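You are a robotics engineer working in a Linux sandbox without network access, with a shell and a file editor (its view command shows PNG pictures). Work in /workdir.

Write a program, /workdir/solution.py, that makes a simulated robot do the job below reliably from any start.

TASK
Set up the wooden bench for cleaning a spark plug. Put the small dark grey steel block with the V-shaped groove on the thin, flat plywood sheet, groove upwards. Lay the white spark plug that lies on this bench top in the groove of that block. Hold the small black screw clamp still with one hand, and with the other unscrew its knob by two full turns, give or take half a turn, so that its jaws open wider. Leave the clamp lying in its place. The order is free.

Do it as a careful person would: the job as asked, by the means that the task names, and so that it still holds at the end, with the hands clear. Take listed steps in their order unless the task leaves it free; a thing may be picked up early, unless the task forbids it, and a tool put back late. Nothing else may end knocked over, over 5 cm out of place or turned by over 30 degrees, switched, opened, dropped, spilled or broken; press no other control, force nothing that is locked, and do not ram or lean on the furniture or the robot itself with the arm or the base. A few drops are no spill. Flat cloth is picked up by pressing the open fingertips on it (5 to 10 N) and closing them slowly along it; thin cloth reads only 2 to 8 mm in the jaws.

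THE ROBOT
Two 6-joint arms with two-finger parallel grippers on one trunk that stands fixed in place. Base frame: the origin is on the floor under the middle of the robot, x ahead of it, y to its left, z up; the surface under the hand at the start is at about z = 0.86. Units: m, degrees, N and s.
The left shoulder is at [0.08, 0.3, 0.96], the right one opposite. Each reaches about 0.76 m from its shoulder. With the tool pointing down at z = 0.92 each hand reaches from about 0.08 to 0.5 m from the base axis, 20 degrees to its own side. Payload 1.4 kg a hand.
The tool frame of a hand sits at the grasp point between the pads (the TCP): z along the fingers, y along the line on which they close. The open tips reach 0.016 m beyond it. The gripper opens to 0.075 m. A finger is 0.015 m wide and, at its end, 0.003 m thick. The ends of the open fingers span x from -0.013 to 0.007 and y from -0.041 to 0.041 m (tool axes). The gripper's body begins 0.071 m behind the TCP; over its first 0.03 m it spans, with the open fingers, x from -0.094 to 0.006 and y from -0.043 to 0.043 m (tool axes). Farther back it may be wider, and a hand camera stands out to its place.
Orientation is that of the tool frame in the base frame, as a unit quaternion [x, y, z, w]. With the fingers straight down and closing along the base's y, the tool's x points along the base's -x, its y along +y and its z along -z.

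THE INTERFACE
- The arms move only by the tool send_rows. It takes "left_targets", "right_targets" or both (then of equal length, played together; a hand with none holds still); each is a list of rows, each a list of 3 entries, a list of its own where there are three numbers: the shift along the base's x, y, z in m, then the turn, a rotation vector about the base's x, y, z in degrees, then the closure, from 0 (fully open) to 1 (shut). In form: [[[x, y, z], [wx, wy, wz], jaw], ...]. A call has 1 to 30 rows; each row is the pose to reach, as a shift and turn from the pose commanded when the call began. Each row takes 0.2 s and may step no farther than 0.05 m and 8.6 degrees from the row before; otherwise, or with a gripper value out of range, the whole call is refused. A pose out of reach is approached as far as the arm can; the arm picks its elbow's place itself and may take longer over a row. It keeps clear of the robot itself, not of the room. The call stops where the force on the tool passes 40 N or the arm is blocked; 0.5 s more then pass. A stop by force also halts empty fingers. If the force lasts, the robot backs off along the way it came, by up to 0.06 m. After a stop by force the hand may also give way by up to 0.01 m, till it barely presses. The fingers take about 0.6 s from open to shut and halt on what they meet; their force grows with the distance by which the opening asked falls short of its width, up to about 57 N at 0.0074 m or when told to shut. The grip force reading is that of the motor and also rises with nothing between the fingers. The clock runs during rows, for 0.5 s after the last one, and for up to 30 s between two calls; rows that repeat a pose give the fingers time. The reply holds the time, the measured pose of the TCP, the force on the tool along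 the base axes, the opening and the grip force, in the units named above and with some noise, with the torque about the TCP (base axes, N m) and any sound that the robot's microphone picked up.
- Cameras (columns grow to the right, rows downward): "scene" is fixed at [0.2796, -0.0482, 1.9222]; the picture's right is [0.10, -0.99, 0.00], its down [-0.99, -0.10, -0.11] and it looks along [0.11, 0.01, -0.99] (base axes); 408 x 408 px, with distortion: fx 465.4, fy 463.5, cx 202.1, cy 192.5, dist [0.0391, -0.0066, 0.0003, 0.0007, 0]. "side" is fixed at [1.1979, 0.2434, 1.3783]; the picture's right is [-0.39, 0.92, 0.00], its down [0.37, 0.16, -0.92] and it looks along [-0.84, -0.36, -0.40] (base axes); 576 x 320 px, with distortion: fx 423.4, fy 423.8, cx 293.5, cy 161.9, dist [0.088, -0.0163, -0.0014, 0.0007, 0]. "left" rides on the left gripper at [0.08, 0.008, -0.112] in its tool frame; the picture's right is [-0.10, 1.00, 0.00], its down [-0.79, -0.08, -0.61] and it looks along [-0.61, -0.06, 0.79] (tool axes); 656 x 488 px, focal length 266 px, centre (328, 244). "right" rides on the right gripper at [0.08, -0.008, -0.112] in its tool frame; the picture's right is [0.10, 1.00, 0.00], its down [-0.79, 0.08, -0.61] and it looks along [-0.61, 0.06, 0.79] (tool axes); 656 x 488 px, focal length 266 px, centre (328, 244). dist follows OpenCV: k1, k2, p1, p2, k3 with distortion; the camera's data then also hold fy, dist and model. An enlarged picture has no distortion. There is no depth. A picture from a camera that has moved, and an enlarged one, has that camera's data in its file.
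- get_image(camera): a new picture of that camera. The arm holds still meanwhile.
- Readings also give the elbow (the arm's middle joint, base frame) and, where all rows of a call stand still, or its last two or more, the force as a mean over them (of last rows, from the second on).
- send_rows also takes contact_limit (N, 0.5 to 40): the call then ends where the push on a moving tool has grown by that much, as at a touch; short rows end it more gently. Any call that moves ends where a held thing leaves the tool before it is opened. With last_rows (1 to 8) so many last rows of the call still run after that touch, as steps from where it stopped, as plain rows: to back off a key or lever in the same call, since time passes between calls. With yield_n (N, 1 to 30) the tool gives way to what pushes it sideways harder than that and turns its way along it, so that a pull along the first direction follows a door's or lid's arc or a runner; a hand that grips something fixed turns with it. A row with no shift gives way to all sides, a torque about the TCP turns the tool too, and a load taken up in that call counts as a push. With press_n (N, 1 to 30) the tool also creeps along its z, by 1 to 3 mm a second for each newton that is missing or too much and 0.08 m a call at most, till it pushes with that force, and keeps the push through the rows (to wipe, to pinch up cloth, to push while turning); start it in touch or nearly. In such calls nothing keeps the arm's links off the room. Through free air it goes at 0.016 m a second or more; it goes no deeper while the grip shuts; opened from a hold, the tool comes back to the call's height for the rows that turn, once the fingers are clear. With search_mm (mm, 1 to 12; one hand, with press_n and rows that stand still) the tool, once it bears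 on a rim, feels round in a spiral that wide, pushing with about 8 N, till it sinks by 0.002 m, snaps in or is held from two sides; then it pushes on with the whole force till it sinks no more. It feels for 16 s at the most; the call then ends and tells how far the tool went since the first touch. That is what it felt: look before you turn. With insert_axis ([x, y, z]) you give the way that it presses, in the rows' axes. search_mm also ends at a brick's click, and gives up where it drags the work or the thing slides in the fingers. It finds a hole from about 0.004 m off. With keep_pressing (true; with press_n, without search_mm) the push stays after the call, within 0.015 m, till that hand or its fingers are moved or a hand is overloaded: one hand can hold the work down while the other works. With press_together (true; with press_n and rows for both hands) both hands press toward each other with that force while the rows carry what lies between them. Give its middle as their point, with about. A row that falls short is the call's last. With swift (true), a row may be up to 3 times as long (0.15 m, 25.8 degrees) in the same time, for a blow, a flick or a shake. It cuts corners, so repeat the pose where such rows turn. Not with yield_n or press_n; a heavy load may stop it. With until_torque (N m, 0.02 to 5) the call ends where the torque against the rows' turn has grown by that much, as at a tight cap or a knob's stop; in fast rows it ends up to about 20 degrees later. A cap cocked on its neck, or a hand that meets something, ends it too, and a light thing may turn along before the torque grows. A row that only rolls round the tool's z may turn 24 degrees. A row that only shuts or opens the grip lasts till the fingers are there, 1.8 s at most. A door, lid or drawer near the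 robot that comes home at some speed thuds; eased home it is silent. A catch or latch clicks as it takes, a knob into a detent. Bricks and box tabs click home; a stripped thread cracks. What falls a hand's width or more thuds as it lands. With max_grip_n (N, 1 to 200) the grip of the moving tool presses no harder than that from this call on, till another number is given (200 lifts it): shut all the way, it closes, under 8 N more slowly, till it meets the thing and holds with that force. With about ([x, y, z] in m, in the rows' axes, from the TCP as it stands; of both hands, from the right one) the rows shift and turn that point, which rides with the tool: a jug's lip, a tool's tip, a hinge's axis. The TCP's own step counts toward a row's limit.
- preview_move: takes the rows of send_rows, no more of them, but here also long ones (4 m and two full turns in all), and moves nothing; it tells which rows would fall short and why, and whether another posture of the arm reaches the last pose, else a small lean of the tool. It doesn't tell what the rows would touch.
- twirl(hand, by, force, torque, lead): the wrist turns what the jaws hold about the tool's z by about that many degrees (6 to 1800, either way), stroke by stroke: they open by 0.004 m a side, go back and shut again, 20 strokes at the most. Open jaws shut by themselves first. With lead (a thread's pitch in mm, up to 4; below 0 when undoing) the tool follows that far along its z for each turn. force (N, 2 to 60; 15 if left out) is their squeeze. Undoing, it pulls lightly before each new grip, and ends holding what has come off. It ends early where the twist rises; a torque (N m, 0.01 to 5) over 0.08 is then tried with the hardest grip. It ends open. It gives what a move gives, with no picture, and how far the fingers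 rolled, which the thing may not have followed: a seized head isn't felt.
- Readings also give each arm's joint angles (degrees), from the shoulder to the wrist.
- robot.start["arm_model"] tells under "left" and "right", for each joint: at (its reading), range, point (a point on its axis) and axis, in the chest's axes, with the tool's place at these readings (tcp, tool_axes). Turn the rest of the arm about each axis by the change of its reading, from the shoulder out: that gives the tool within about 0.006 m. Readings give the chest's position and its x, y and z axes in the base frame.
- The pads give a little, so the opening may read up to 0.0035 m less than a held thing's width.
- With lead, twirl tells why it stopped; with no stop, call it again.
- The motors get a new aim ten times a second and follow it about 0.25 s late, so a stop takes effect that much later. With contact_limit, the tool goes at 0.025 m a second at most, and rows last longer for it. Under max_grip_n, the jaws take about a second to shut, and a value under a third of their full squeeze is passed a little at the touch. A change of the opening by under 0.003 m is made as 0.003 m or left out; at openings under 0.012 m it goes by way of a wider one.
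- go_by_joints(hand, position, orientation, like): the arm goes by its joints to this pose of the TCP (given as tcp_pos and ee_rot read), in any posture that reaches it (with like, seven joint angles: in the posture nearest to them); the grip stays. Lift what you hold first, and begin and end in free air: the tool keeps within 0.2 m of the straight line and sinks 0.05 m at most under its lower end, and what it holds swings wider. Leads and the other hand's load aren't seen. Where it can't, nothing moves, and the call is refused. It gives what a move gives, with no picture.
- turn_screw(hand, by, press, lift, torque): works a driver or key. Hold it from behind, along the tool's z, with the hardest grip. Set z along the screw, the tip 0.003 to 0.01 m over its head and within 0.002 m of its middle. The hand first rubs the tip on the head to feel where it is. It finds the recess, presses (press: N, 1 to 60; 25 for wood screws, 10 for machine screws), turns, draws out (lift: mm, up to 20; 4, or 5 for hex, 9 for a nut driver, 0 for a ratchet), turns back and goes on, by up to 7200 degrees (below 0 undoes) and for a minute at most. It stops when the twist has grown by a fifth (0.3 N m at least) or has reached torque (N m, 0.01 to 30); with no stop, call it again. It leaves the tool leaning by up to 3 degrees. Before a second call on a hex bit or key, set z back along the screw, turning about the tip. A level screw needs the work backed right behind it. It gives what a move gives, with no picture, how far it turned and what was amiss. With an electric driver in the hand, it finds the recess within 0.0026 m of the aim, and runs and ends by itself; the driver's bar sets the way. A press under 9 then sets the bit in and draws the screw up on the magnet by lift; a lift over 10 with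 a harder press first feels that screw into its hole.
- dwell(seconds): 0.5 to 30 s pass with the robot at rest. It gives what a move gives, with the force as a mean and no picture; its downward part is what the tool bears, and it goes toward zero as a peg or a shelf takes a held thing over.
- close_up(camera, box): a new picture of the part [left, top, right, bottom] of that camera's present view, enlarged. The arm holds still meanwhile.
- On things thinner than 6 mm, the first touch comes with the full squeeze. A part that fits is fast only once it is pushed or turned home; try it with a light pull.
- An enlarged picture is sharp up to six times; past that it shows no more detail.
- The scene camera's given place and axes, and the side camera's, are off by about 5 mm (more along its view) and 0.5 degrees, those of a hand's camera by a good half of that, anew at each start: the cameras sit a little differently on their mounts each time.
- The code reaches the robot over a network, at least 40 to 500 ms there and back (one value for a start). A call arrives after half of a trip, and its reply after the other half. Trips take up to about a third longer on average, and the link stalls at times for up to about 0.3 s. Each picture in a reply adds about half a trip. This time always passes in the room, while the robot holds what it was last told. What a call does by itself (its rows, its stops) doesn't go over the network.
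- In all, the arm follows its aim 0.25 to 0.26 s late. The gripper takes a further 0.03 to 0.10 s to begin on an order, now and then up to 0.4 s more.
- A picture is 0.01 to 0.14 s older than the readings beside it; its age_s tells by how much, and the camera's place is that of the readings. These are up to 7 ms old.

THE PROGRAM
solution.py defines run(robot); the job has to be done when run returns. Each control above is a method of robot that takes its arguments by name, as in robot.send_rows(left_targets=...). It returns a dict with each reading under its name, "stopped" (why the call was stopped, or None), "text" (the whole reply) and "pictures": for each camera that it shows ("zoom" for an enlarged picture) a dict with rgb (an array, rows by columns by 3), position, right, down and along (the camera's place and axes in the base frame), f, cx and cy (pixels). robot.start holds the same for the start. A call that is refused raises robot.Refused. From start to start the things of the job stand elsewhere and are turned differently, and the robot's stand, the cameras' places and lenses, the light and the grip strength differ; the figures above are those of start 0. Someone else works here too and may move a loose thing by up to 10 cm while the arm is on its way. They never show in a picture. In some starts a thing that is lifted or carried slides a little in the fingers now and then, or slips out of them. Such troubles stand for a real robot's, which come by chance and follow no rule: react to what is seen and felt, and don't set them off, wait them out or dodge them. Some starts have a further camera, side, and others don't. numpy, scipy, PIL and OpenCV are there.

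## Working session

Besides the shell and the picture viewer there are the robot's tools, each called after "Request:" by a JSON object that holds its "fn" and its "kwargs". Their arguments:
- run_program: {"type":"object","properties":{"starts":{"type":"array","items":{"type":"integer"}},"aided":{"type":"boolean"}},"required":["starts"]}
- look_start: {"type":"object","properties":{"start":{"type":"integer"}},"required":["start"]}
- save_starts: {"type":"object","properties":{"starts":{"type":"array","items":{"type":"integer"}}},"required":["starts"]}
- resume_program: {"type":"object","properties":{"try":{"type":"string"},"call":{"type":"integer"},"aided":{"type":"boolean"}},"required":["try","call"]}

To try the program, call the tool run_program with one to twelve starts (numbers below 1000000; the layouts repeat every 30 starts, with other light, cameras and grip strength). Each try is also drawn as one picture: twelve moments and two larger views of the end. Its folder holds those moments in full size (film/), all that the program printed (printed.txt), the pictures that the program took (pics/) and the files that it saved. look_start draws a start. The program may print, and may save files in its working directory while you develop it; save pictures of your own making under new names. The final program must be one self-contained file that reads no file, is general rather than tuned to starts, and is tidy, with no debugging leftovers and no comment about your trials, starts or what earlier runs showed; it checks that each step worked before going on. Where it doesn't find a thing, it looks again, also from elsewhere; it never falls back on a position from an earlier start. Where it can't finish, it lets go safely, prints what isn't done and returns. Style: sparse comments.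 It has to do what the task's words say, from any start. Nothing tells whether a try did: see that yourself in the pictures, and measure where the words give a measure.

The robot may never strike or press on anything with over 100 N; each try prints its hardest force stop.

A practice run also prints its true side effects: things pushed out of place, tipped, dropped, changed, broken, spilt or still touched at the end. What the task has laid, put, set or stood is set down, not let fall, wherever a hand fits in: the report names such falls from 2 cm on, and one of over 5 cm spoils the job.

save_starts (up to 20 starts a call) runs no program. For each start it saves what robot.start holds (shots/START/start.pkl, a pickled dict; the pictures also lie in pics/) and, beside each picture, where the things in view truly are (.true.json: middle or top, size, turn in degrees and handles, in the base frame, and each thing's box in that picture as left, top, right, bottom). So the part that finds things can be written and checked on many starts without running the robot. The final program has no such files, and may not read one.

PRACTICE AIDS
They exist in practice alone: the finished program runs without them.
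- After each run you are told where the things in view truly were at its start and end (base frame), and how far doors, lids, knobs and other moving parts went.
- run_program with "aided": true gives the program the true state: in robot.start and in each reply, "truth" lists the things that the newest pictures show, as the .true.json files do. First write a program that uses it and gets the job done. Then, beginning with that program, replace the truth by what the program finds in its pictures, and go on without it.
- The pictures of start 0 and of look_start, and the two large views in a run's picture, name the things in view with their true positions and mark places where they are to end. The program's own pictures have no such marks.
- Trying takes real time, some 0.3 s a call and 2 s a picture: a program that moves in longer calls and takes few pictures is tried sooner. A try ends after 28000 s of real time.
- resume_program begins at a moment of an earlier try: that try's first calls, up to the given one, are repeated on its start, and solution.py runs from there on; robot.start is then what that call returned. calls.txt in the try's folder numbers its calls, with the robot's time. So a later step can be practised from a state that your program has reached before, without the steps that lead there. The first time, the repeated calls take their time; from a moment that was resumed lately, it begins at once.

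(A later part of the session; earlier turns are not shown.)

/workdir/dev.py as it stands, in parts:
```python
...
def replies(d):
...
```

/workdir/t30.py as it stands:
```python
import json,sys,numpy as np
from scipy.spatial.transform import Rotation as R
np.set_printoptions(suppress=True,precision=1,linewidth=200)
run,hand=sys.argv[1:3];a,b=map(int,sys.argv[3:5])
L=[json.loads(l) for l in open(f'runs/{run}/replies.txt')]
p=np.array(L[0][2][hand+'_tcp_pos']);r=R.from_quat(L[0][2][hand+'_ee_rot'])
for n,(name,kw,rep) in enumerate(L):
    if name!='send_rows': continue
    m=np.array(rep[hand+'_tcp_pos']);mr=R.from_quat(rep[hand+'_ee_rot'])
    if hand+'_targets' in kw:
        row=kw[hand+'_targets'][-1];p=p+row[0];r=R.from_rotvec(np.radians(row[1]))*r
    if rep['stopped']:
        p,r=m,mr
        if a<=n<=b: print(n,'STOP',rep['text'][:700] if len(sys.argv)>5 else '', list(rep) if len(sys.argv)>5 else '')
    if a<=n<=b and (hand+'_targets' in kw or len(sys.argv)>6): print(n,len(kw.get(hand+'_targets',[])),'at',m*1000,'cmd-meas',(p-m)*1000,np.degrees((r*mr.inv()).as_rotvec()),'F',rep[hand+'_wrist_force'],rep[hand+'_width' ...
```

```bash
cd /workdir; cat src/k_plan.py src/l_carry.py src/z_run.py; cat dev_tail.py build.sh
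```

```text
# ---------------------------------------------------------------- planning to carry a thing

PAD = shift(z=-10.5 * MM)
PICK_STOPS = ((0.035, 0.035), (0.02, 0.01))
HOVER = 0.02
# High enough to clear the sheet even if the thing slides down in the fingers, low enough for a fall to be harmless.
CARRY = dict(block=0.038, plug=0.026)
# How far askew the jaws may come to a thing; they turn it square as they shut.
SKEWS = (0, 15, -15, 30, -30, 40, -40)
RELAY_COST = 3.0


class Grasps(NamedTuple):
    """Tool poses in a thing's axes, the thing's width between the jaws, their opening beforehand, and a price."""
    poses: np.ndarray
    widths: np.ndarray
    openings: np.ndarray
    prices: np.ndarray


def grasps(rows):
    return Grasps(*map(np.array, zip(*rows)))


def block_grasps():
    for yaw, (width, length) in zip((0, 90, 180, 270), itertools.cycle((BLOCK_SIZE[1::-1], BLOCK_SIZE[:2]))):
        middle = shift(z=13 * MM) @ spin('z', yaw)
        for lean in range(-45, 46, 15):
            yield middle @ spin('y', 180 - lean) @ PAD, width, width + 0.018, 5 * width
        # By the near end, for a block that stands far back or close to something.
        for lean in (45, 50, 54):
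            end = shift(7 * MM - length / 2, 0, 4 * MM)
            yield middle @ end @ spin('y', 180 - lean) @ PAD, width, width + 0.018, 5 * width + 2


def plug_grasps():
    for yaw, lean, roll in itertools.product((0, 180), range(-45, 46, 15), (0, -15, 15, -30, 30)):
        raised = shift(z=(3.5 * abs(np.sin(np.radians(lean))) + abs(roll) / 10) * MM)
        yield spin('x', roll) @ raised @ spin('z', yaw) @ spin('y', 180 - lean) @ PAD, 0.018, 0.036 - abs(roll) / 5000, 0


GRASPS = dict(block=grasps(block_grasps()), plug=grasps(plug_grasps()))
# The turns that leave a thing as good as before.
ALIKE = dict(block=[spin('z', yaw) for yaw in (0, 180)], plug=[spin('x', roll) for roll in (0, -15, 15, -30, 30)])
# Where the plug may lie in the block's axes: far enough back that the groove would catch its white end.
BED = shift(-10 * MM, 0, BED_HEIGHT)
BEDS = np.array([spin('z', yaw) @ BED @ alike for yaw in (0, 180) for alike in ALIKE['plug']])


class Move(NamedTuple):
    cost: float
    hand: str
    grasp: int
    goal: np.ndarray
    askew: float = 0


def widening(askew):
    return BLOCK_SIZE[0] * abs(np.sin(np.radians(askew)))


class Planner:
    """Chooses the hand, the grasp and the goal for carrying a thing."""

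    def __init__(self, belief, name):
        self.belief, self.name, self.grasps = belief, name, GRASPS[name]
        self.shunned = {hand: np.zeros(len(self.grasps.poses)) for hand in HANDS}

    def costs(self, hand, places, slant, without=(), use=True, wider=0.0):
        """How awkward each grasp is at each place; slant is how far the jaws' line may be from level."""
        tools = np.asarray(places)[:, None] @ self.grasps.poses
        leans, slants = np.degrees(np.arccos(np.clip(-tools[..., 2, 2], -1, 1))), np.degrees(np.arcsin(np.abs(tools[..., 2, 1])))
        chain, costs = self.belief.chains[hand], np.full(leans.shape, np.inf)
        at = np.nonzero(use & (leans < 56) & (slants < slant) & chain.near(tools))
        if not len(at[0]):
            return costs
        q, reached = self.belief.solve(hand, tools[at])
        at, q = tuple(index[reached] for index in at), q[reached]
        (back, up), farther = PICK_STOPS[0], shift(z=HOVER) @ tools[at]
        reached = self.belief.solve(hand, shift(z=up) @ tools[at] @ shift(z=-back), q)[1]
        farther[:, :3, 3] += 0.012 * unit(farther[:, :3, 3] - chain.points[1])
        reached &= self.belief.solve(hand, farther, q, np.radians(2))[1]
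        room, gaps = Room(self.belief, hand, (self.name, *without), (PARK, OPEN)), np.zeros(len(q))
        for opening in np.unique(self.grasps.openings[at[1]]):
            same = self.grasps.openings[at[1]] == opening
            gaps[same] = room.clearance(q[same], opening + wider, grazing=True)
        spare = np.degrees(np.minimum(q - chain.low, chain.high - q).min(1))
        costs[at] = np.where(reached & (gaps > 3 * MM), (leans[at] / 45) ** 2 + (slants[at] / 15) ** 2 + (q[:, 5] / 2.5) ** 2
                             + np.maximum(1 - spare / 20, 0) + np.maximum(2 - gaps / 0.008, 0), np.inf)
        return costs + self.grasps.prices

    def moves(self, hands, starts, goals, prices, without=(), askew=0):
        """For each start the cheapest direct move to one of the goals, which have their own prices."""
        best, wider = [Move(np.inf, None, 0, None)] * len(starts), widening(askew)
        for hand in hands:
            picks = self.shunned[hand] + self.costs(hand, starts @ spin('z', askew), 35 if self.name == 'plug' else 20,
                                                    use=self.grasps.openings + wider <= OPEN, wider=wider)
            drops = self.costs(hand, goals, 20, without, np.isfinite(picks).any(0)) + np.reshape(prices, (-1, 1))
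            totals = picks + drops.min(0)
            for k, grasp in enumerate(totals.argmin(1)):
                if totals[k, grasp] < best[k].cost:
                    best[k] = Move(totals[k, grasp], hand, grasp, goals[drops[:, grasp].argmin()], askew)
        return best

    def front(self, round_stand=0.0):
        """How near to the robot the bench is known to reach: as near as anything that lies on it."""
        return min(self.belief.place(name)[0, 3] - reach for name, reach in
                   (('stand', STAND_SIZE[0] / 2 + round_stand), ('sheet', 0), ('block', 0), ('plug', 0)) if name in self.belief)

    def rests(self):
        """Free places where the thing may wait to be grasped anew."""
        belief, front = self.belief, self.front()
        room, height = Room(belief, 'left', (self.name,)), BENCH_Z + SEARCH[self.name][0]
        spots = [shift(x, y, height) for x in (front, front + 0.04) for y in np.arange(-0.2, 0.25, 0.04)]
        spots = [T for T in spots if room.distances(T[:3, 3]) > 0.05 and abs(belief.inside_sheet(T)) > 0.04]
        return np.array([belief.supported(self.name, T) @ spin('z', yaw) for T in spots
                         for yaw in range(0, 360, 30)]).reshape(-1, 4, 4)

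    def relays(self, goals, prices, without):
        """The rests from which a goal can be reached, and their prices."""
        rests, alike = self.rests(), np.array(ALIKE[self.name])
        onward = np.array([move.cost for move in self.moves(HANDS, rests, goals, prices, without)]) + RELAY_COST
        good = np.isfinite(onward)
        return (rests[good, None] @ alike).reshape(-1, 4, 4), np.repeat(onward[good], len(alike))

    def plan(self, hands, goals, prices, without=()):
        """The move to make now, and whether it ends at a goal rather than at a rest on the way."""
        start, relays = self.belief.place(self.name)[None], None
        for askew in SKEWS:
            direct, = self.moves(hands, start, goals, prices, without, askew)
            if direct.cost > np.min(prices) + RELAY_COST + 1:
                relays = relays or self.relays(goals, prices, without)
                relay = self.moves(hands, start, *relays, askew=askew)[0] if len(relays[0]) else direct
                if relay.cost < direct.cost:
                    return relay, False
            if direct.hand:
                return direct, True
        raise Failed(f'no hand can bring the {self.name} to its place')


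def block_goals(belief):
    """Places for the block on the sheet, priced by how well the plug can then be laid."""
    sheet, layer = belief.place('sheet'), Planner(belief, 'plug')
    room, front = Room(belief, 'left', ('block',)), layer.front()
    spots = [sheet @ shift(x, y, SHEET_SIZE[2]) for x in np.linspace(-1, 1, 6) * (SHEET_SIZE[0] / 2 - 0.045)
             for y in np.linspace(-1, 1, 4) * (SHEET_SIZE[1] / 2 - 0.045)]
    goals = np.array([T @ spin('z', yaw) for T in spots if T[0, 3] > front - 0.01 and room.distances(T[:3, 3]) > 0.06
                      for yaw in range(0, 180, 20)])
    if not len(goals):
        raise Failed('there is no free place on the sheet')
    prices = np.full(len(goals), 3 * RELAY_COST)
    for hand in HANDS:
        picks = layer.costs(hand, [belief.place('plug')], 35, ('block',))[0] if 'plug' in belief else np.inf
        level = np.abs(layer.grasps.poses[:, 2, 1]) < 0.01
        drops = layer.costs(hand, (goals[:, None] @ BEDS).reshape(-1, 4, 4), 20, ('block',), np.isfinite(picks) | level)
        picks = np.minimum(picks, np.where(level, np.min(picks, initial=RELAY_COST) + RELAY_COST, np.inf))
        prices = np.minimum(prices, (picks + drops).reshape(len(goals), -1).min(1))
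    prices += [0.03 / belief.inside_sheet(T) for T in goals]
    return (goals[:, None] @ ALIKE['block']).reshape(-1, 4, 4), np.repeat(prices, 2)


# ---------------------------------------------------------------- carrying a thing

HELD = spread((1.2, 0.4, 1.2), (1.5, 1.5, 1))
SLIDING = 5 * MM


class Carrier:
    """Picks a thing up, carries it low over the bench and sets it down on its base."""
    name = base = None

    def __init__(self, bench):
        self.bench, self.belief, self.eyes = bench, bench.belief, bench.eyes
        self.planner = Planner(self.belief, self.name)

    def do(self):
        belief, name = self.belief, self.name
        move, final = self.planner.plan(HANDS, *self.goals())
        arm = self.bench.arms[move.hand]
        for thing in (self.base, name) if final and self.base in SMALL else (name,):
            if self.bench.viewpoint(arm, belief.place(thing)[:3, 3], 0.1) and not self.eyes.look(arm.hand, thing):
                raise Failed(f'the {thing} is not where it was')
        move, final = self.planner.plan([arm.hand], *self.goals())
        self.planner.shunned[arm.hand][move.grasp] += 0.6
        base = self.base if final else None
        place = inverse(belief.place(base)) @ move.goal
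        home = self.pick(arm, move)
        try:
            self.lift(arm)
            self.carry(arm, move.goal, base)
            self.align(arm, place, base)
        except Failed:
            if self.holds(arm):
                self.carry(arm, home, None)
                self.set_down(arm, home, None)
            raise
        else:
            self.set_down(arm, place, base)
        finally:
            if belief.parents[name] == arm.hand:
                belief.forget(name)
        self.bench.withdraw(arm)

    def holds(self, arm):
        return abs(arm.width - self.width) < 4.5 * MM

    def pick(self, arm, move):
        """Grasp the thing; returns where it lies."""
        belief, name, askew = self.belief, self.name, spin('z', move.askew)
        grasp, self.width, opening, _ = (values[move.grasp] for values in self.planner.grasps)
        # In the groove, the fingertips have to close above the block's rims.
        grasp = shift(z=3 * MM * belief.on_block(name)) @ grasp
        arm.asked = opening + widening(move.askew)
        self.bench.approach(arm, lambda: belief.place(name) @ askew @ grasp, PICK_STOPS, name)
        arm.grip(30)
        arm.ajar = opening
        if not self.holds(arm):
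            raise Failed(f'the {name} is not in the jaws')
        home, self.meant = belief.place(name) @ askew, inverse(grasp)
        off = difference(inverse(arm.tool) @ home, self.meant) * [1, 0, 1, 0, 0, 0]
        belief.put(name, nudged(self.meant, off), HELD, arm.hand)
        belief.loosen_along(name, np.r_[SLIDING * arm.tool[2, :3] * [1, 0, 1], 0, 0, 0])
        return home

    def hand_for(self, T):
        """The hand's pose that has the held thing at T. It may slide in the jaws, but they keep it from turning."""
        return T @ inverse(pose(self.belief.local(self.name)[:3, 3], self.meant[:3, :3]))

    def lift(self, arm):
        bottom = apply(self.belief.place(self.name), SHAPES[self.name].corners)[:, 2].min()
        arm.slide(shift(z=max(BENCH_Z + CARRY[self.name] - bottom, HOVER)) @ arm.tool, 0.3)

    def way(self, arm, goal, base):
        """Joint waypoints to above the goal: as low, level and straight as the things on the bench allow."""
        belief, room = self.belief, self.bench.room(arm, (base,) * (base in SMALL))
        end, reached = belief.solve(arm.hand, shift(z=HOVER) @ self.hand_for(goal), margin=np.radians(2))
        if not reached[0]:
            raise Failed(f'the place for the {self.name} is out of reach')
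        share = np.linspace(0, 1, 30)
        seeds = np.linspace(arm.q, end[0], len(share))
        swung = belief.bodies(arm.hand, seeds)[0]
        ups = np.einsum('nij,nj->ni', swung[:, :3, :3], unit(np.linspace(swung[0, 2, :3], swung[-1, 2, :3], len(share))))
        load = np.vstack([apply(belief.local(self.name), SHAPES[self.name].points[::5]), hand_balls(arm.width)[0][:4]])
        line, bump = np.linspace(swung[0, :3, 3], swung[-1, :3, 3], len(share)), np.minimum(1.5 * np.sin(np.pi * share), 1)
        across, length = unit(np.cross(line[-1] - line[0], UP)), np.linalg.norm(line[-1] - line[0])
        front, ways = min(line[:, 0].min(), self.planner.front(0.06)), []
        for levelled, lift, swerve in itertools.product((1, 0), (0, 0.015, 0.04, 0.1), np.arange(-0.12, 0.13, 0.02)):
            tools = np.array([nudged(T, np.r_[0, 0, 0, levelled * np.cross(up, UP)]) for T, up in zip(swung, ups)])
            around = load @ tools[:, :3, :3].transpose(0, 2, 1)
            lowest = BENCH_Z + CARRY[self.name] - around[..., 2].min(1)
            ramps = line[[0, -1], 2:] - lowest[[0, -1], None], length * np.array([share, 1 - share]) - [[0], [0.07]]
            tools[:, :3, 3] = line + swerve * bump[:, None] * across
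            tools[:, 2, 3] = lowest + lift * bump + np.maximum(ramps[0] - 0.5 * np.maximum(ramps[1], 0), 0).max(0)
            cost = abs(swerve) + 3 * lift + 0.06 * (1 - levelled) + 3 * max(front - tools[:, 0, 3].min(), 0)
            if ways and cost > min(way[0] for way in ways):
                continue
            q, reached = belief.solve(arm.hand, tools, seeds, np.radians(1))
            gaps = np.minimum(room.distances(around + tools[:, None, :3, 3]).min(1), room.clearance(q, arm.width, True))
            if reached.all() and np.abs(np.diff(q, axis=0)).max() < 0.4 and gaps.min() > min(*gaps[[0, -1]] - 3 * MM, 4 * MM):
                ways.append((cost + 40 * np.maximum(0.016 - gaps, 0).mean(), q))
        if not ways:
            raise Failed(f'there is no free way for the {self.name}')
        return min(ways, key=lambda way: way[0])[1]

    def carry(self, arm, goal, base):
        if self.holds(arm):
            arm.follow(self.way(arm, goal, base)[1:], 0.6)
        if not self.holds(arm):
            raise Failed(f'the {self.name} has slipped')

    def align(self, arm, place, base):
        """Look at the held thing and its base until the one is above its place on the other."""
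        for _ in range(3):
            self.eyes.look(arm.hand, self.name)
            cameras = [arm.hand] if base in SMALL else self.eyes.fixed + [arm.hand]
            if base and not any(self.eyes.look(camera, base) for camera in cameras):
                raise Failed(f'the {base} is not where it was')
            hover = shift(z=HOVER) @ self.hand_for(self.belief.place(base) @ place)
            if distance(hover, arm.tool)[0] < 5 * MM:
                return
            arm.slide(hover)

    def set_down(self, arm, place, base):
        def hand(height):
            return shift(z=height) @ self.hand_for(self.belief.place(base) @ place)

        arm.slide(hand(9 * MM), free=False)
        arm.settle(hand(9 * MM))
        if base in SMALL and self.eyes.look(arm.hand, base):
            arm.settle(hand(9 * MM), 0.8 * MM)
        # Over the groove the fingertips would land on the block's rims before the plug is pressed in.
        low = hand(2 * MM if base in SMALL else -2 * MM)
        arm.slide(low, 0.15, free=False)
        arm.settle(low, 2.5 * MM, 1)
        arm.release()
        goal = self.belief.place(base) @ place
        self.belief.put(self.name, shift(*goal[:3, 3]) @ spin('z', heading(goal)), spread((3, 3, 0.6), (0.5, 0.5, 3)))


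class BlockCarrier(Carrier):
    name, base = 'block', 'sheet'
    words = 'the block does not stand on the sheet'

    def done(self):
        self.bench.survey('sheet', 'block')
        with suppress(Failed):
            self.bench.survey('plug')
        block = self.belief.place('block')
        return tilt(block) < 10 and min(self.belief.inside_sheet(block @ pose(corner)) for corner in BLOCK.corners) > 3 * MM

    def goals(self):
        return block_goals(self.belief)


class PlugCarrier(Carrier):
    name, base = 'plug', 'block'
    words = 'the plug does not lie in the groove'

    def done(self):
        if 'plug' not in self.belief:
            raise Failed('the plug is not found')
        plug = inverse(self.belief.place('block')) @ self.belief.place('plug')
        off = plug[:3, 3] * [np.sign(plug[0, 0]), 1, 1] - BED[:3, 3]
        return (np.abs(off) < (0.013, 0.005, 0.006)).all() and abs(plug[1, 0]) < 0.25

    def goals(self):
        return self.belief.place('block') @ BEDS, 0, ('block',)


# ---------------------------------------------------------------- the job

def attempt(bench, steps, tries):
    """Work at the first of the steps that is not seen to be done until all are; returns those that are left."""
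    for left in range(tries, -1, -1):
        todo = list(steps)
        try:
            while todo and todo[0].done():
                todo.pop(0)
            if not (todo and left):
                break
            todo[0].do()
        except (Failed, np.linalg.LinAlgError) as trouble:
            print(f'Trouble: {trouble}.')
            bench.recover()
    return todo


def run(robot):
    bench = Bench(robot)
    jobs = [Clamp(bench)], [BlockCarrier(bench), PlugCarrier(bench)]
    try:
        bench.begin()
    except Failed:
        bench.recover()
    for tries in (6, 2):
        undone = [step.words for steps in jobs for step in attempt(bench, steps, tries * len(steps))]
    print('Not done: ' + '; '.join(undone) + '.' if undone else 'The bench is set up.')


# ======== development hooks
import json, time, traceback, os
np.set_printoptions(suppress=True, linewidth=220, precision=2)
LOG = open(os.environ.get('DEVLOG', 'log.txt'), 'w')
STATE = dict(n=0, t=0, pics=0, truth={})
def P(*a): print(f"[{STATE['n']} t{STATE['t']:.0f}]", *a, file=LOG, flush=True)
def fmt(T): return f"({T[0,3]*1000:.1f},{T[1,3]*1000:.1f},{T[2,3]*1000:.1f} h{heading(T):.1f} t{tilt(T):.1f})"
class Recorder:
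    def __init__(self, robot):
        self.robot, self.start, self.Refused = robot, robot.start, robot.Refused
        self.file = open('replies.txt', 'w') if 'DEVLOG' not in os.environ else None
        self.keep('start', {}, robot.start)
    def keep(self, name, kw, r):
        for t in r.get('truth') or []: STATE['truth'][t['name']] = t
        if self.file:
            r = dict(r); r['pictures'] = {k: dict(v, rgb=None) for k, v in r.get('pictures', {}).items()}
            print(json.dumps((name, kw, r), default=lambda a: a.tolist()), file=self.file, flush=True)
    def __getattr__(self, name):
        def call(**kw):
            r = getattr(self.robot, name)(**kw)
            STATE['n'] += 1; STATE['t'] = r.get('t', STATE['t']); STATE['last'] = r
            self.keep(name, kw, r)
            if r.get('stopped'): P('STOPPED', r['stopped'])
            return r
        return call
def draw(group, poses, col):
    im = group.view.rgb.copy(); im[group.view.covered > 0] = im[group.view.covered > 0] * .8 + [0, 0, 50]
    for e in group.edges(poses):
        e = e.only(e.free & group.view.shows(e.pixels))
        for (u, v), oo in zip(e.pixels, e.outline):
            cv2.circle(im, (int(u * 8), int(v * 8)), 7, col if oo else (0, 160, 255), -1, cv2.LINE_AA, 3)
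    return im
def wrap(cls, name):
    def deco(f):
        old = getattr(cls, name)
        setattr(cls, name, lambda *a, **k: f(old, *a, **k))
    return deco
OUT = os.environ.get('DEVOUT', '.')
@wrap(Eyes, 'best_fit')
def _(old, self, view, names):
    t0 = time.process_time(); score, found = old(self, view, names)
    STATE['pics'] += 1; g = self.group(view, names)
    priors = self.belief.expect(view, names)[0]
    poses = found[1] if found else priors
    d = difference(poses[0], priors[0]); sc, sh = g.agreement(poses)
    P(f"fit#{STATE['pics']} {view.camera}:{'+'.join(names)} score {score:.2f} {sc} {sh} step {(d[:3]*1000).round(1)} {np.degrees(d[3:]).round(1)} at {fmt(self.belief.camera(view) @ poses[0])} {time.process_time()-t0:.1f}s")
    im = draw(g, poses, (0, 255, 0) if score > LEAST[names[0]] else (255, 0, 0))
    cv2.putText(im, f"{STATE['pics']} {view.camera}:{names[0]} {score:.2f}", (4, 22), 0, .7, (255, 255, 0), 2)
    cv2.imwrite(f"{OUT}/fit{STATE['pics']:03d}.jpg", im[..., ::-1])
    return score, found
@wrap(Eyes, 'find')
def _(old, self, name, camera, squares):
    t0 = time.process_time(); ok = old(self, name, camera, squares)
    P('find', name, camera, ok, fmt(self.belief.place(name)) if ok else '', f'{time.process_time()-t0:.1f}s')
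    return ok
@wrap(Eyes, 'candidates')
def _(old, self, view, name, middle, radius):
    c = old(self, view, name, middle, radius); out = []
    for s, T in c:
        if all(distance(T, U)[0] > .015 for _, U in out): out.append((s, T))
    P('  cand', name, ' '.join(f'{s:.2f}{fmt(T)}' for s, T in out[:3]))
    return c
@wrap(Arm, 'settle')
def _(old, self, target, *a, **k):
    n = STATE['n']; before = difference(target, self.tool); m = old(self, target, *a, **k); d = difference(target, self.tool)
    P(f"settle {self.hand} {STATE['n']-n} calls, before {before[:3]*1000} left {d[:3]*1000} {np.degrees(d[3:])} sag {np.degrees(self.sag)}")
    return m
@wrap(Arm, 'jaws')
def _(old, self, width, *a, **k):
    old(self, width, *a, **k); r = STATE['last']
    P(f"jaws {self.hand} {width*1000:.0f} {a} -> {self.width*1000:.1f} grip {r[self.hand+'_gripper_force']} F {r[self.hand+'_wrist_force']} tool {fmt(self.tool)}")
@wrap(Planner, 'plan')
def _(old, self, *a):
    m, fin = old(self, *a); G = self.grasps.poses[m.grasp]
    P('PLAN', self.name, m.hand, f'cost {m.cost:.1f} w{self.grasps.widths[m.grasp]}', 'pick', fmt(self.belief.place(self.name) @ G), 'drop', fmt(m.goal @ G), 'goal', fmt(m.goal), 'final', fin, 'askew', m.askew)
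    return m, fin
@wrap(Clamp, 'measure')
def _(old, self, *a):
    guess = self.travel; left = old(self, *a); P(f'MEASURE counted {guess*1000:.2f} seen {self.travel*1000:.2f}' + ('' if left else 'X')); return left
@wrap(Carrier, 'set_down')
def _(old, self, arm, place, base):
    d = difference(self.belief.local(self.name), self.meant); P('SET DOWN', self.name, fmt(self.belief.place(base) @ place), 'in hand', d[:3]*1000, np.degrees(d[3:]), 'width', arm.width)
    old(self, arm, place, base)
@wrap(Failed, '__init__')
def _(old, self, *a):
    P('FAILED', *a); old(self, *a)
_run = run
def run(robot):
    try: _run(Recorder(robot))
    except Exception:
        P(traceback.format_exc()); print(traceback.format_exc().splitlines()[-1])
    P('cpu', time.process_time())
#!/bin/bash
# build.sh [main file] : development build
cd /workdir; cat src/[a-y]_*.py ${1:-src/z_run.py} dev_tail.py > solution.py; python -m py_compile solution.py
```

```bash
cd /workdir; grep -n "" runs/024_start78/log.txt | awk -F'[][ ]' '{n=$2+0; if (n>=100 && n<=125) print}' | cut -c1-230; echo; python t30.py 024_start78 right 100 114
```

```text
61:[100 t246] jaws left 25 () -> 25.1 grip 0.0 F [2.4, -2.9, -0.9] tool (510.1,79.0,954.4 h-149.8 t117.7)
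62:[101 t250] settle left 0 calls, before [-0.52 -0.27 -0.32] left [-0.52 -0.27 -0.32] [ 0.17  0.11 -0.03] sag [ 0.1   0.16 -0.21  0.11  0.16 -0.13]
63:[102 t252] jaws left 0 (12,) -> 16.0 grip 13.5 F [-2.5, 3.5, -1.0] tool (509.2,72.2,952.3 h146.1 t118.2)
64:[104 t257] jaws left 25 () -> 25.1 grip 0.0 F [3.5, -2.7, -1.4] tool (510.5,79.3,955.7 h-149.4 t117.7)
65:[105 t261] settle left 0 calls, before [-0.35  0.63 -0.14] left [-0.35  0.63 -0.14] [-0.07  0.14  0.13] sag [ 0.06  0.12 -0.22  0.32  0.14  0.02]
66:[106 t263] jaws left 0 (12,) -> 16.3 grip 7.2 F [-2.3, 3.4, 0.4] tool (507.6,71.6,953.3 h145.9 t118.3)
67:[108 t268] jaws left 25 () -> 25.1 grip 0.0 F [3.7, -1.9, -0.7] tool (509.6,79.1,955.2 h-149.6 t117.7)
68:[109 t272] settle left 0 calls, before [ 0.51 -0.87 -0.19] left [ 0.51 -0.87 -0.19] [-0.02 -0.09 -0.02] sag [ 0.1   0.24 -0.31  0.23  0.17  0.01]
69:[110 t274] jaws left 0 (12,) -> 16.0 grip 12.9 F [-1.9, 3.5, 0.2] tool (507.2,72.7,952.8 h146.2 t118.1)
70:[111 t278] STOPPED stopped in row 15 (right hand): the force on the tool passed its limit at 40 N (the readings are from after the stop); the commanded pose is now the measured one
71:[111 t278] FAILED the left arm was stopped: stopped in row 15 (right hand): the force on the tool passed its limit at 40 N (the readings are from after the stop); the commanded pose is now the measured one
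72:[112 t279] jaws left 25 () -> 25.1 grip 0.0 F [0.4, -0.7, -0.2] tool (506.7,74.3,954.4 h-150.8 t118.4)
73:[115 t289] jaws right 38 () -> 37.6 grip 0.1 F [0.0, -0.8, 0.3] tool (572.3,5.1,944.9 h159.8 t90.6)
74:[119 t301] fit#16 scene:clamp score 0.73 [0.73] [1.] step [-1.6  3.   0.5] [-0.   0.1  0.7] at (597.8,44.6,943.2 h-1.9 t0.0) 0.7s
75:[120 t301] fit#17 scene:stand score 0.82 [0.83] [0.77] step [  0.7 -11.8   1.2] [0.1 0.8 6.5] at (593.1,72.4,860.2 h-6.5 t0.1) 0.3s
76:[121 t301] fit#18 scene:clamp+screw score 0.69 [0.72 0.65] [1. 1.] step [-0.2  0.1 -0.7] [ 0.1 -0.1 -0. ] at (598.3,43.2,944.7 h-1.9 t0.1) 0.6s
77:[121 t301] MEASURE counted 4.93 seen 5.26
78:[123 t311] fit#19 left:clamp+screw+stand score 0.69 [0.72 0.62 0.75] [0.96 0.94 0.5 ] step [0.4 0.1 0.3] [-0.  -0.1  0.2] at (599.2,43.6,944.1 h-2.0 t0.2) 0.8s

111 STOP  
```

```bash
cd /workdir; grep -n "" runs/024_start82/log.txt | awk -F'[][ ]' '{n=$2+0; if (n>=58 && n<=75) print}' | cut -c1-230; echo; python t30.py 024_start82 left 58 72;  python t30.py 024_start82 right 58 72
```

```text
36:[60 t144] settle left 2 calls, before [-1.72  1.07 -0.97] left [-0.84 -0.01 -1.38] [-0.08  0.24 -0.12] sag [ 0.01  0.39 -0.2   0.48  0.07 -0.05]
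37:[61 t146] jaws left 0 (12,) -> 16.0 grip 14.6 F [1.8, 0.6, -0.3] tool (519.2,70.9,952.7 h146.8 t117.8)
38:[63 t151] jaws left 25 () -> 24.8 grip 0.2 F [4.0, -2.6, -0.4] tool (520.9,78.5,952.4 h-147.4 t117.3)
39:[66 t158] settle left 2 calls, before [ 1.99 -0.29  0.48] left [ 1.33 -1.54  0.46] [-0.85 -0.36  0.13] sag [-0.09  0.36  0.09 -0.42 -0.   -0.14]
40:[67 t160] jaws left 0 (12,) -> 16.0 grip 14.3 F [-1.0, -2.1, 2.1] tool (518.3,73.1,951.4 h145.8 t117.3)
41:[69 t165] STOPPED stopped in row 2 (left hand): the force on the tool passed its limit at 40 N (the readings are from after the stop); the commanded pose is now the measured one
42:[69 t165] FAILED the left arm was stopped: stopped in row 2 (left hand): the force on the tool passed its limit at 40 N (the readings are from after the stop); the commanded pose is now the measured one
43:[72 t175] jaws right 38 () -> 37.8 grip 0.1 F [1.3, -0.3, -0.8] tool (582.2,4.8,943.5 h159.9 t90.1)

58 17 at [521.8  77.5 943.3] cmd-meas [-1.2  0.3 -6.8] [ 1.3  1.  -0.1] F [-3.0, 3.3, 1.1] 0.0248
59 5 at [521.4  78.5 943.4] cmd-meas [-2.5  0.3 -4.6] [ 1.1  1.  -0.2] F [-2.2, 1.6, -0.3] 0.0248
60 5 at [520.9  78.6 943.8] cmd-meas [-4.2  0.4 -4.1] [ 0.7  1.2 -0.5] F [0.4, -0.7, -0.1] 0.0248
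61 2 at [520.   76.7 942.7] cmd-meas [-3.3  2.3 -3. ] [ 1.   0.8 -0.1] F [1.8, 0.6, -0.3] 0.016
62 17 at [519.9  82.8 938.4] cmd-meas [-1.6  2.4  1.1] [-0.6  0.1  0.2] F [3.9, -3.8, 0.3] 0.016
63 2 at [520.3  82.6 939.2] cmd-meas [-2.   2.6  0.3] [-0.   0.4  0.5] F [4.0, -2.6, -0.4] 0.0248
64 17 at [517.6  79.  942.1] cmd-meas [ 1.4 -0.4 -6.1] [ 0.6  0.2 -0.1] F [-5.0, 4.8, 1.3] 0.0248
65 5 at [518.2  80.2 942.2] cmd-meas [ 2.5 -0.2 -5.9] [-0.1 -0.3 -0.2] F [-2.3, 0.0, 1.8] 0.0248
66 5 at [518.3  80.2 942.1] cmd-meas [ 2.8 -1.  -4.8] [-0.8 -0.5 -0.1] F [-1.5, 0.4, 3.5] 0.0246
67 2 at [519.2  78.9 941.4] cmd-meas [ 1.9  0.3 -4.1] [-0.4  0.1 -0. ] F [-1.0, -2.1, 2.1] 0.016
68 17 at [518.2  82.9 937.6] cmd-meas [1.  2.4 3. ] [-0.8 -0.6  0.4] F [3.8, -3.7, 0.7] 0.016
69 STOP  
69 2 at [517.6  79.  939.7] cmd-meas [0. 0. 0.] [0. 0. 0.] F [-0.1, 0.2, 0.5] 0.0251
70 9 at [486.2  88.4 956.6] cmd-meas [-4.2 -0.5  1.2] [0.3 0.  0.1] F [4.1, -1.1, -1.1] 0.0251
71 28 at [ 246.   565.3 1053.7] cmd-meas [0.1 0.5 1.4] [-0.6 -0.3 -0.1] F [-1.3, -3.3, -2.0] 0.0251
69 STOP  
72 2 at [595.3  -0.1 933.2] cmd-meas [ 0.  -0.3 -0.3] [ 0. -0. -0.] F [1.3, -0.3, -0.8] 0.0378
```

```bash
cd /workdir; grep -n "" runs/024_start76/log.txt | awk -F'[][ ]' '{n=$2+0; if (n>=10 && n<=50) print}' | cut -c1-230; ls runs/024_start76; cat t30.py
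```

```text
11:[11 t22] fit#6 left:clamp+screw+stand score 0.63 [0.63 0.61 0.67] [0.93 0.94 0.61] step [-11.2  13.7   1. ] [-2.8  2.5 -1.7] at (653.4,89.6,956.8 h2.0 t3.2) 1.0s
12:[15 t38] fit#7 right:clamp+screw+stand score 0.63 [0.63 0.54 0.74] [0.94 0.89 0.62] step [0.4 5.7 0.2] [-0.9 -1.1  0.3] at (651.1,99.1,949.9 h-1.2 t1.0) 1.1s
13:[17 t45] fit#8 right:clamp+screw+stand score 0.63 [0.58 0.64 0.7 ] [1.   0.33 0.73] step [ 0.2 -2.8 -2. ] [ 0.1 -0.5  0.1] at (654.2,98.0,944.2 h-0.3 t0.6) 0.9s
14:[19 t50] fit#9 right:clamp+screw+stand score 0.49 [0.57 0.44 0.39] [1.   0.28 0.64] step [-0.6  0.2  0.9] [ 0.1  0.1 -0.1] at (650.9,99.4,944.6 h-0.2 t0.0) 0.6s
15:[23 t58] settle right 3 calls, before [-0.56 -0.77 -1.64] left [ 0.27 -0.05  1.44] [ 0.05 -0.17 -0.08] sag [-0.04  0.17 -0.01 -0.3  -0.07 -0.13]
16:[24 t61] jaws right 0 (25,) -> 17.7 grip 23.0 F [1.6, 0.3, 0.5] tool (625.7,57.9,944.4 h-19.9 t89.8)
17:[25 t61] fit#10 right:clamp+screw+stand score 0.63 [0.64 0.62 0.71] [0.64 0.11 0.59] step [-1.4  0.   2.3] [-0.1 -0.1 -0.1] at (650.6,101.2,945.3 h0.0 t0.2) 0.7s
18:[27 t68] fit#11 left:clamp+screw+stand score 0.37 [0.38 0.12 0.74] [0.73 0.88 0.55] step [ 2.9  1.7 -1. ] [ 0.5 -0.4  0.5] at (650.3,102.3,945.7 h-0.3 t0.8) 0.6s
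19:[27 t68] FAILED the clamp is not where it was
20:[30 t79] jaws right 38 () -> 37.8 grip 0.2 F [0.3, -1.0, -0.9] tool (628.5,53.9,943.3 h-20.6 t90.1)
21:[34 t92] fit#12 scene:clamp score 0.74 [0.75] [1.] step [-13.6   3.   -0.3] [0.  0.8 2.1] at (656.0,86.4,943.3 h-2.2 t0.0) 0.6s
22:[35 t92] fit#13 scene:stand score 0.80 [0.8] [0.91] step [ 4.8 -1.   0.4] [0.1 0.5 1.2] at (651.0,116.7,860.0 h-1.4 t0.1) 0.3s
23:[36 t92] fit#14 scene:clamp+screw score 0.70 [0.75 0.65] [1.   0.94] step [-0.  -0.1 -0.4] [ 0.3  0.2 -0.1] at (656.0,87.6,944.4 h-2.2 t0.3) 0.5s
24:[36 t92] MEASURE counted 0.00 seen -0.08
25:[38 t101] fit#15 left:clamp+screw+stand score 0.66 [0.64 0.62 0.75] [0.93 0.94 0.52] step [-0.5  0.8 -1. ] [-0.2  0.3 -0.1] at (656.1,86.7,944.9 h-2.0 t0.0) 0.7s
26:[42 t116] fit#16 right:clamp+screw+stand score 0.63 [0.65 0.57 0.7 ] [0.95 0.87 0.65] step [ 0.5 -0.6 -0.2] [-0.1  0.3 -0. ] at (656.3,87.2,943.4 h-2.0 t0.1) 0.7s
27:[44 t123] fit#17 right:clamp+screw+stand score 0.65 [0.63 0.61 0.7 ] [0.93 0.25 0.62] step [ 0.3 -1.3 -2.3] [ 0.2 -0.1 -0.1] at (658.6,85.0,943.8 h-2.4 t0.2) 0.7s
28:[46 t127] fit#18 right:clamp+screw+stand score 0.62 [0.62 0.38 0.73] [1.   0.28 0.56] step [-0.8  0.2  2.3] [ 0.1 -0.   0.1] at (656.1,88.9,944.6 h-2.3 t0.2) 0.5s
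29:[49 t134] settle right 2 calls, before [-0.48  0.96 -1.89] left [-0.4  -0.24  0.41] [ 0.1  -0.13  0.11] sag [ 0.08  0.26 -0.39 -0.07  0.27 -0.05]
30:[50 t136] jaws right 0 (25,) -> 18.0 grip 22.6 F [1.6, 0.7, -0.9] tool (629.8,46.4,943.7 h-22.2 t89.9)
calls.txt
film
film.png
fit001.jpg
fit002.jpg
fit003.jpg
fit004.jpg
fit005.jpg
fit006.jpg
fit007.jpg
fit008.jpg
fit009.jpg
fit010.jpg
fit011.jpg
fit012.jpg
fit013.jpg
fit014.jpg
fit015.jpg
fit016.jpg
fit017.jpg
fit018.jpg
fit019.jpg
fit020.jpg
fit021.jpg
fit022.jpg
fit023.jpg
fit024.jpg
fit025.jpg
fit026.jpg
fit027.jpg
fit028.jpg
fit029.jpg
fit030.jpg
fit031.jpg
fit032.jpg
fit033.jpg
fit034.jpg
fit035.jpg
fit036.jpg
fit037.jpg
fit038.jpg
fit039.jpg
fit040.jpg
fit041.jpg
fit042.jpg
fit043.jpg
fit044.jpg
fit045.jpg
fit046.jpg
fit047.jpg
fit048.jpg
fit049.jpg
fit050.jpg
fit051.jpg
fit052.jpg
fit053.jpg
fit054.jpg
fit055.jpg
fit056.jpg
fit057.jpg
fit058.jpg
fit059.jpg
fit060.jpg
fit061.jpg
fit062.jpg
fit063.jpg
fit064.jpg
fit065.jpg
fit066.jpg
fit067.jpg
log.txt
pics
printed.txt
replies.txt
solution.py
import json,sys,numpy as np
from scipy.spatial.transform import Rotation as R
np.set_printoptions(suppress=True,precision=1,linewidth=200)
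run,hand=sys.argv[1:3];a,b=map(int,sys.argv[3:5])
L=[json.loads(l) for l in open(f'runs/{run}/replies.txt')]
p=np.array(L[0][2][hand+'_tcp_pos']);r=R.from_quat(L[0][2][hand+'_ee_rot'])
for n,(name,kw,rep) in enumerate(L):
    if name!='send_rows': continue
    m=np.array(rep[hand+'_tcp_pos']);mr=R.from_quat(rep[hand+'_ee_rot'])
    if hand+'_targets' in kw:
        row=kw[hand+'_targets'][-1];p=p+row[0];r=R.from_rotvec(np.radians(row[1]))*r
    if rep['stopped']:
        p,r=m,mr
        if a<=n<=b: print(n,'STOP',rep['text'][:700] if len(sys.argv)>5 else '', list(rep) if len(sys.argv)>5 else '')
    if a<=n<=b and (hand+'_targets' in kw or len(sys.argv)>6): print(n,len(kw.get(hand+'_targets',[])),'at',m*1000,'cmd-meas',(p-m)*1000,np.degrees((r*mr.inv()).as_rotvec()),'F',rep[hand+'_wrist_force'],rep[hand+'_width'])
```

```bash
cd /workdir; python - <<'E'
import json
for run,n in (('024_start78',111),('024_start82',69),('023_start67',None)):
    L=[json.loads(l) for l in open(f'runs/{run}/replies.txt')]
    for k,(name,kw,rep) in enumerate(L):
        if rep.get('stopped') and 'force' in rep['stopped']:
            print(run,k,name,{a:(b if not isinstance(b,list) else len(b)) for a,b in kw.items()})
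            print(rep['text'][:1200]); print('PREV', L[k-1][2]['text'][:900]); print()
E
cat runs/024_start78/printed.txt | head
```

```text
024_start78 111 send_rows {'left_targets': 17}
t: 277.7
left_tcp_pos: [0.5018, 0.0685, 0.9735]
left_ee_rot: [-0.051, 0.835, -0.185, 0.516]
left_wrist_force: [1.3, -0.1, 0.0]
left_wrist_torque: [-0.12, -0.07, 0.01]
left_width: 0.016
left_gripper_force: 12.2
left_joint angles: [29.3, 10.6, 0.0, 119.7, -16.1, 102.0, 28.6]
left_elbow: [0.12, 0.2669, 1.2199]
right_tcp_pos: [0.5713, -0.0, 0.9498]
right_ee_rot: [0.134, 0.69, 0.704, 0.104]
right_wrist_force: [-0.2, 0.3, 0.3]
right_wrist_torque: [0.05, -0.05, -0.06]
right_width: 0.0179
right_gripper_force: 23.3
right_joint angles: [14.5, 57.6, 0.0, 84.7, -53.6, 33.8, 93.6]
right_elbow: [0.295, -0.2389, 1.101]
left joints allow a turn about the tool's z of: [150.0, -90.0]
chest position: [-0.0002, 0.0, 0.9598]
chest axes: [[1.0, 0.0, 0.0], [0.0, 1.0, 0.0], [0.0, 0.0, 1.0]]
stops so far: 1, the hardest at 40 N
stopped in row 15 (right hand): the force on the tool passed its limit at 40 N (the readings are from after the stop); the commanded pose is now the measured one
PREV t: 274.1
left_tcp_pos: [0.5018, 0.0638, 0.967]
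left_ee_rot: [0.112, 0.835, 0.141, 0.521]
left_wrist_force: [-1.9, 3.5, 0.2]
left_mean force: [-2.47, 3.02, -0.37]
left_wrist_torque: [-0.1, -0.03, -0.01]
left_width: 0.016
left_gripper_force: 12.9
left_joint angles: [41.1, 21.3, 0.0, 103.4, 0.0, 132.9, 2.5]
left_elbow: [0.147, 0.2241, 1.2061]
right_tcp_pos: [0.5711, 0.001, 0.9486]
right_ee_rot: [0.131, 0.69, 0.704, 0.106]
right_wrist_force: [0.6, -0.8, 0.9]
right_mean force: [-0.38, -0.52, 1.0]
right_wrist_torque: [-0.02, 0.06, 0.04]
right_width: 0.0179
right_gripper_force: 23.2
right_joint angles: [14.6, 57.7, 0.0, 84.7, -53.8, 33.9, 93.3]
right_elbow: [0.295, -0.2389, 1.101]
left joints allow a turn about the tool's z of: [120.0, -110.0]
chest position: [-0.0002, 0.0, 0.9598]
chest axes: [[1.0, 0.0, 0.0], [0.0, 1.0, 0.0], [0.0, 0.0, 1.0]]

024_start82 69 send_rows {'left_targets': 2, 'max_grip_n': 200}
t: 164.8
left_tcp_pos: [0.5176, 0.079, 0.9397]
left_ee_rot: [-0.073, 0.865, -0.155, 0.471]
left_wrist_force: [-0.1, 0.2, 0.5]
left_mean force: [0.37, -1.96, 3.23]
left_wrist_torque: [-0.03, 0.01, -0.01]
left_width: 0.0251
left_gripper_force: 0.2
left_joint angles: [27.2, 17.0, 0.0, 113.9, -9.6, 101.8, 30.2]
left_elbow: [0.146, 0.256, 1.2132]
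right_tcp_pos: [0.5953, -0.0004, 0.9329]
right_ee_rot: [0.165, 0.705, 0.686, 0.069]
right_wrist_force: [0.0, 0.9, -1.3]
right_mean force: [-1.2, -2.67, 1.66]
right_wrist_torque: [0.02, -0.02, -0.08]
right_width: 0.0179
right_gripper_force: 22.2
right_joint angles: [13.8, 62.6, 0.0, 74.8, -42.3, 32.8, 93.1]
right_elbow: [0.307, -0.2391, 1.0809]
left joints allow a turn about the tool's z of: [150.0, -80.0]
chest position: [0.0, -0.0001, 0.96]
chest axes: [[1.0, 0.0, 0.0], [0.0, 1.0, 0.0], [0.0, 0.0, 1.0]]
stops so far: 1, the hardest at 40 N
stopped in row 2 (left hand): the force on the tool passed its limit at 40 N (the readings are from after the stop); the commanded pose is now the measured one
PREV t: 164.0
left_tcp_pos: [0.5182, 0.0829, 0.9376]
left_ee_rot: [-0.075, 0.868, -0.148, 0.469]
left_wrist_force: [3.8, -3.7, 0.7]
left_mean force: [2.72, -3.05, 0.46]
left_wrist_torque: [0.12, 0.05, 0.05]
left_width: 0.016
left_gripper_force: 14.1
left_joint angles: [26.9, 17.1, 0.0, 113.8, -8.9, 102.3, 30.0]
left_elbow: [0.147, 0.256, 1.2119]
right_tcp_pos: [0.5945, 0.0015, 0.9328]
right_ee_rot: [0.163, 0.706, 0.686, 0.067]
right_wrist_force: [-2.5, -1.4, 0.7]
right_mean force: [-1.27, -1.18, 0.58]
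right_wrist_torque: [-0.02, 0.04, -0.09]
right_width: 0.0178
right_gripper_force: 22.0
right_joint angles: [14.0, 62.6, 0.0, 74.6, -42.0, 32.7, 93.0]
right_elbow: [0.307, -0.2391, 1.0809]
left joints allow a turn about the tool's z of: [150.0, -80.0]
chest position: [-0.0001, -0.0001, 0.96]
chest axes: [[1.0, 0.0, 0.0001], [0.0, 1.0, 0.0], [-0.0001, 0.0, 1.0]]

023_start67 57 send_rows {'left_targets': 17}
t: 154.5
left_tcp_pos: [0.4656, 0.0783, 0.9464]
left_ee_rot: [-0.039, 0.868, -0.064, 0.492]
left_wrist_force: [1.9, -2.7, 0.5]
left_wrist_torque: [0.08, -0.01, 0.0]
left_width: 0.0251
left_gripper_force: 0.1
left_joint angles: [35.6, 9.4, 0.0, 120.2, -5.0, 116.2, 26.9]
left_elbow: [0.1111, 0.263, 1.22]
right_tcp_pos: [0.5234, -0.0007, 0.9473]
right_ee_rot: [-0.687, 0.133, -0.107, 0.706]
right_wrist_force: [0.9, -0.9, 0.0]
right_wrist_torque: [-0.02, -0.04, -0.05]
right_width: 0.0178
right_gripper_force: 23.6
right_joint angles: [23.3, 41.1, 0.0, 121.4, -74.1, 42.9, -86.5]
right_elbow: [0.2382, -0.224, 1.1592]
left joints allow a turn about the tool's z of: [150.0, -90.0]
chest position: [0.0001, -0.0002, 0.9598]
chest axes: [[1.0, 0.0, 0.0], [0.0, 1.0, 0.0], [0.0, 0.0, 1.0]]
stops so far: 1, the hardest at 40 N
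stopped in row 7 (right hand): the force on the tool passed its limit at 40 N (the readings are from after the stop); the commanded pose is now the measured one
PREV t: 152.4
left_tcp_pos: [0.4654, 0.0778, 0.9472]
left_ee_rot: [-0.1, 0.854, -0.167, 0.483]
left_wrist_force: [0.2, 0.3, -0.2]
left_mean force: [-0.26, 0.37, 0.27]
left_wrist_torque: [-0.04, -0.03, -0.02]
left_width: 0.0251
left_gripper_force: 0.0
left_joint angles: [31.7, 6.8, 0.0, 126.3, -13.2, 106.9, 35.2]
left_elbow: [0.1039, 0.273, 1.2219]
right_tcp_pos: [0.5216, 0.0015, 0.9476]
right_ee_rot: [-0.687, 0.13, -0.105, 0.707]
right_wrist_force: [-0.7, -0.8, -0.9]
right_mean force: [-0.39, -0.16, 0.08]
right_wrist_torque: [-0.03, -0.08, -0.06]
right_width: 0.0178
right_gripper_force: 23.4
right_joint angles: [23.5, 41.0, 0.0, 121.4, -74.1, 42.7, -86.5]
right_elbow: [0.2372, -0.223, 1.1589]
left joints allow a turn about the tool's z of: [160.0, -80.0]
chest position: [0.0001, -0.0002, 0.9598]
chest axes: [[1.0, 0.0, 0.0], [0.0, 1.0, 0.0], [0.0, 0.0, 1.0]]

Trouble: the left arm was stopped: stopped in row 15 (right hand): the force on the tool passed its limit at 40 N (the readings are from after the stop); the commanded pose is now the measured one.
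The bench is set up.
```

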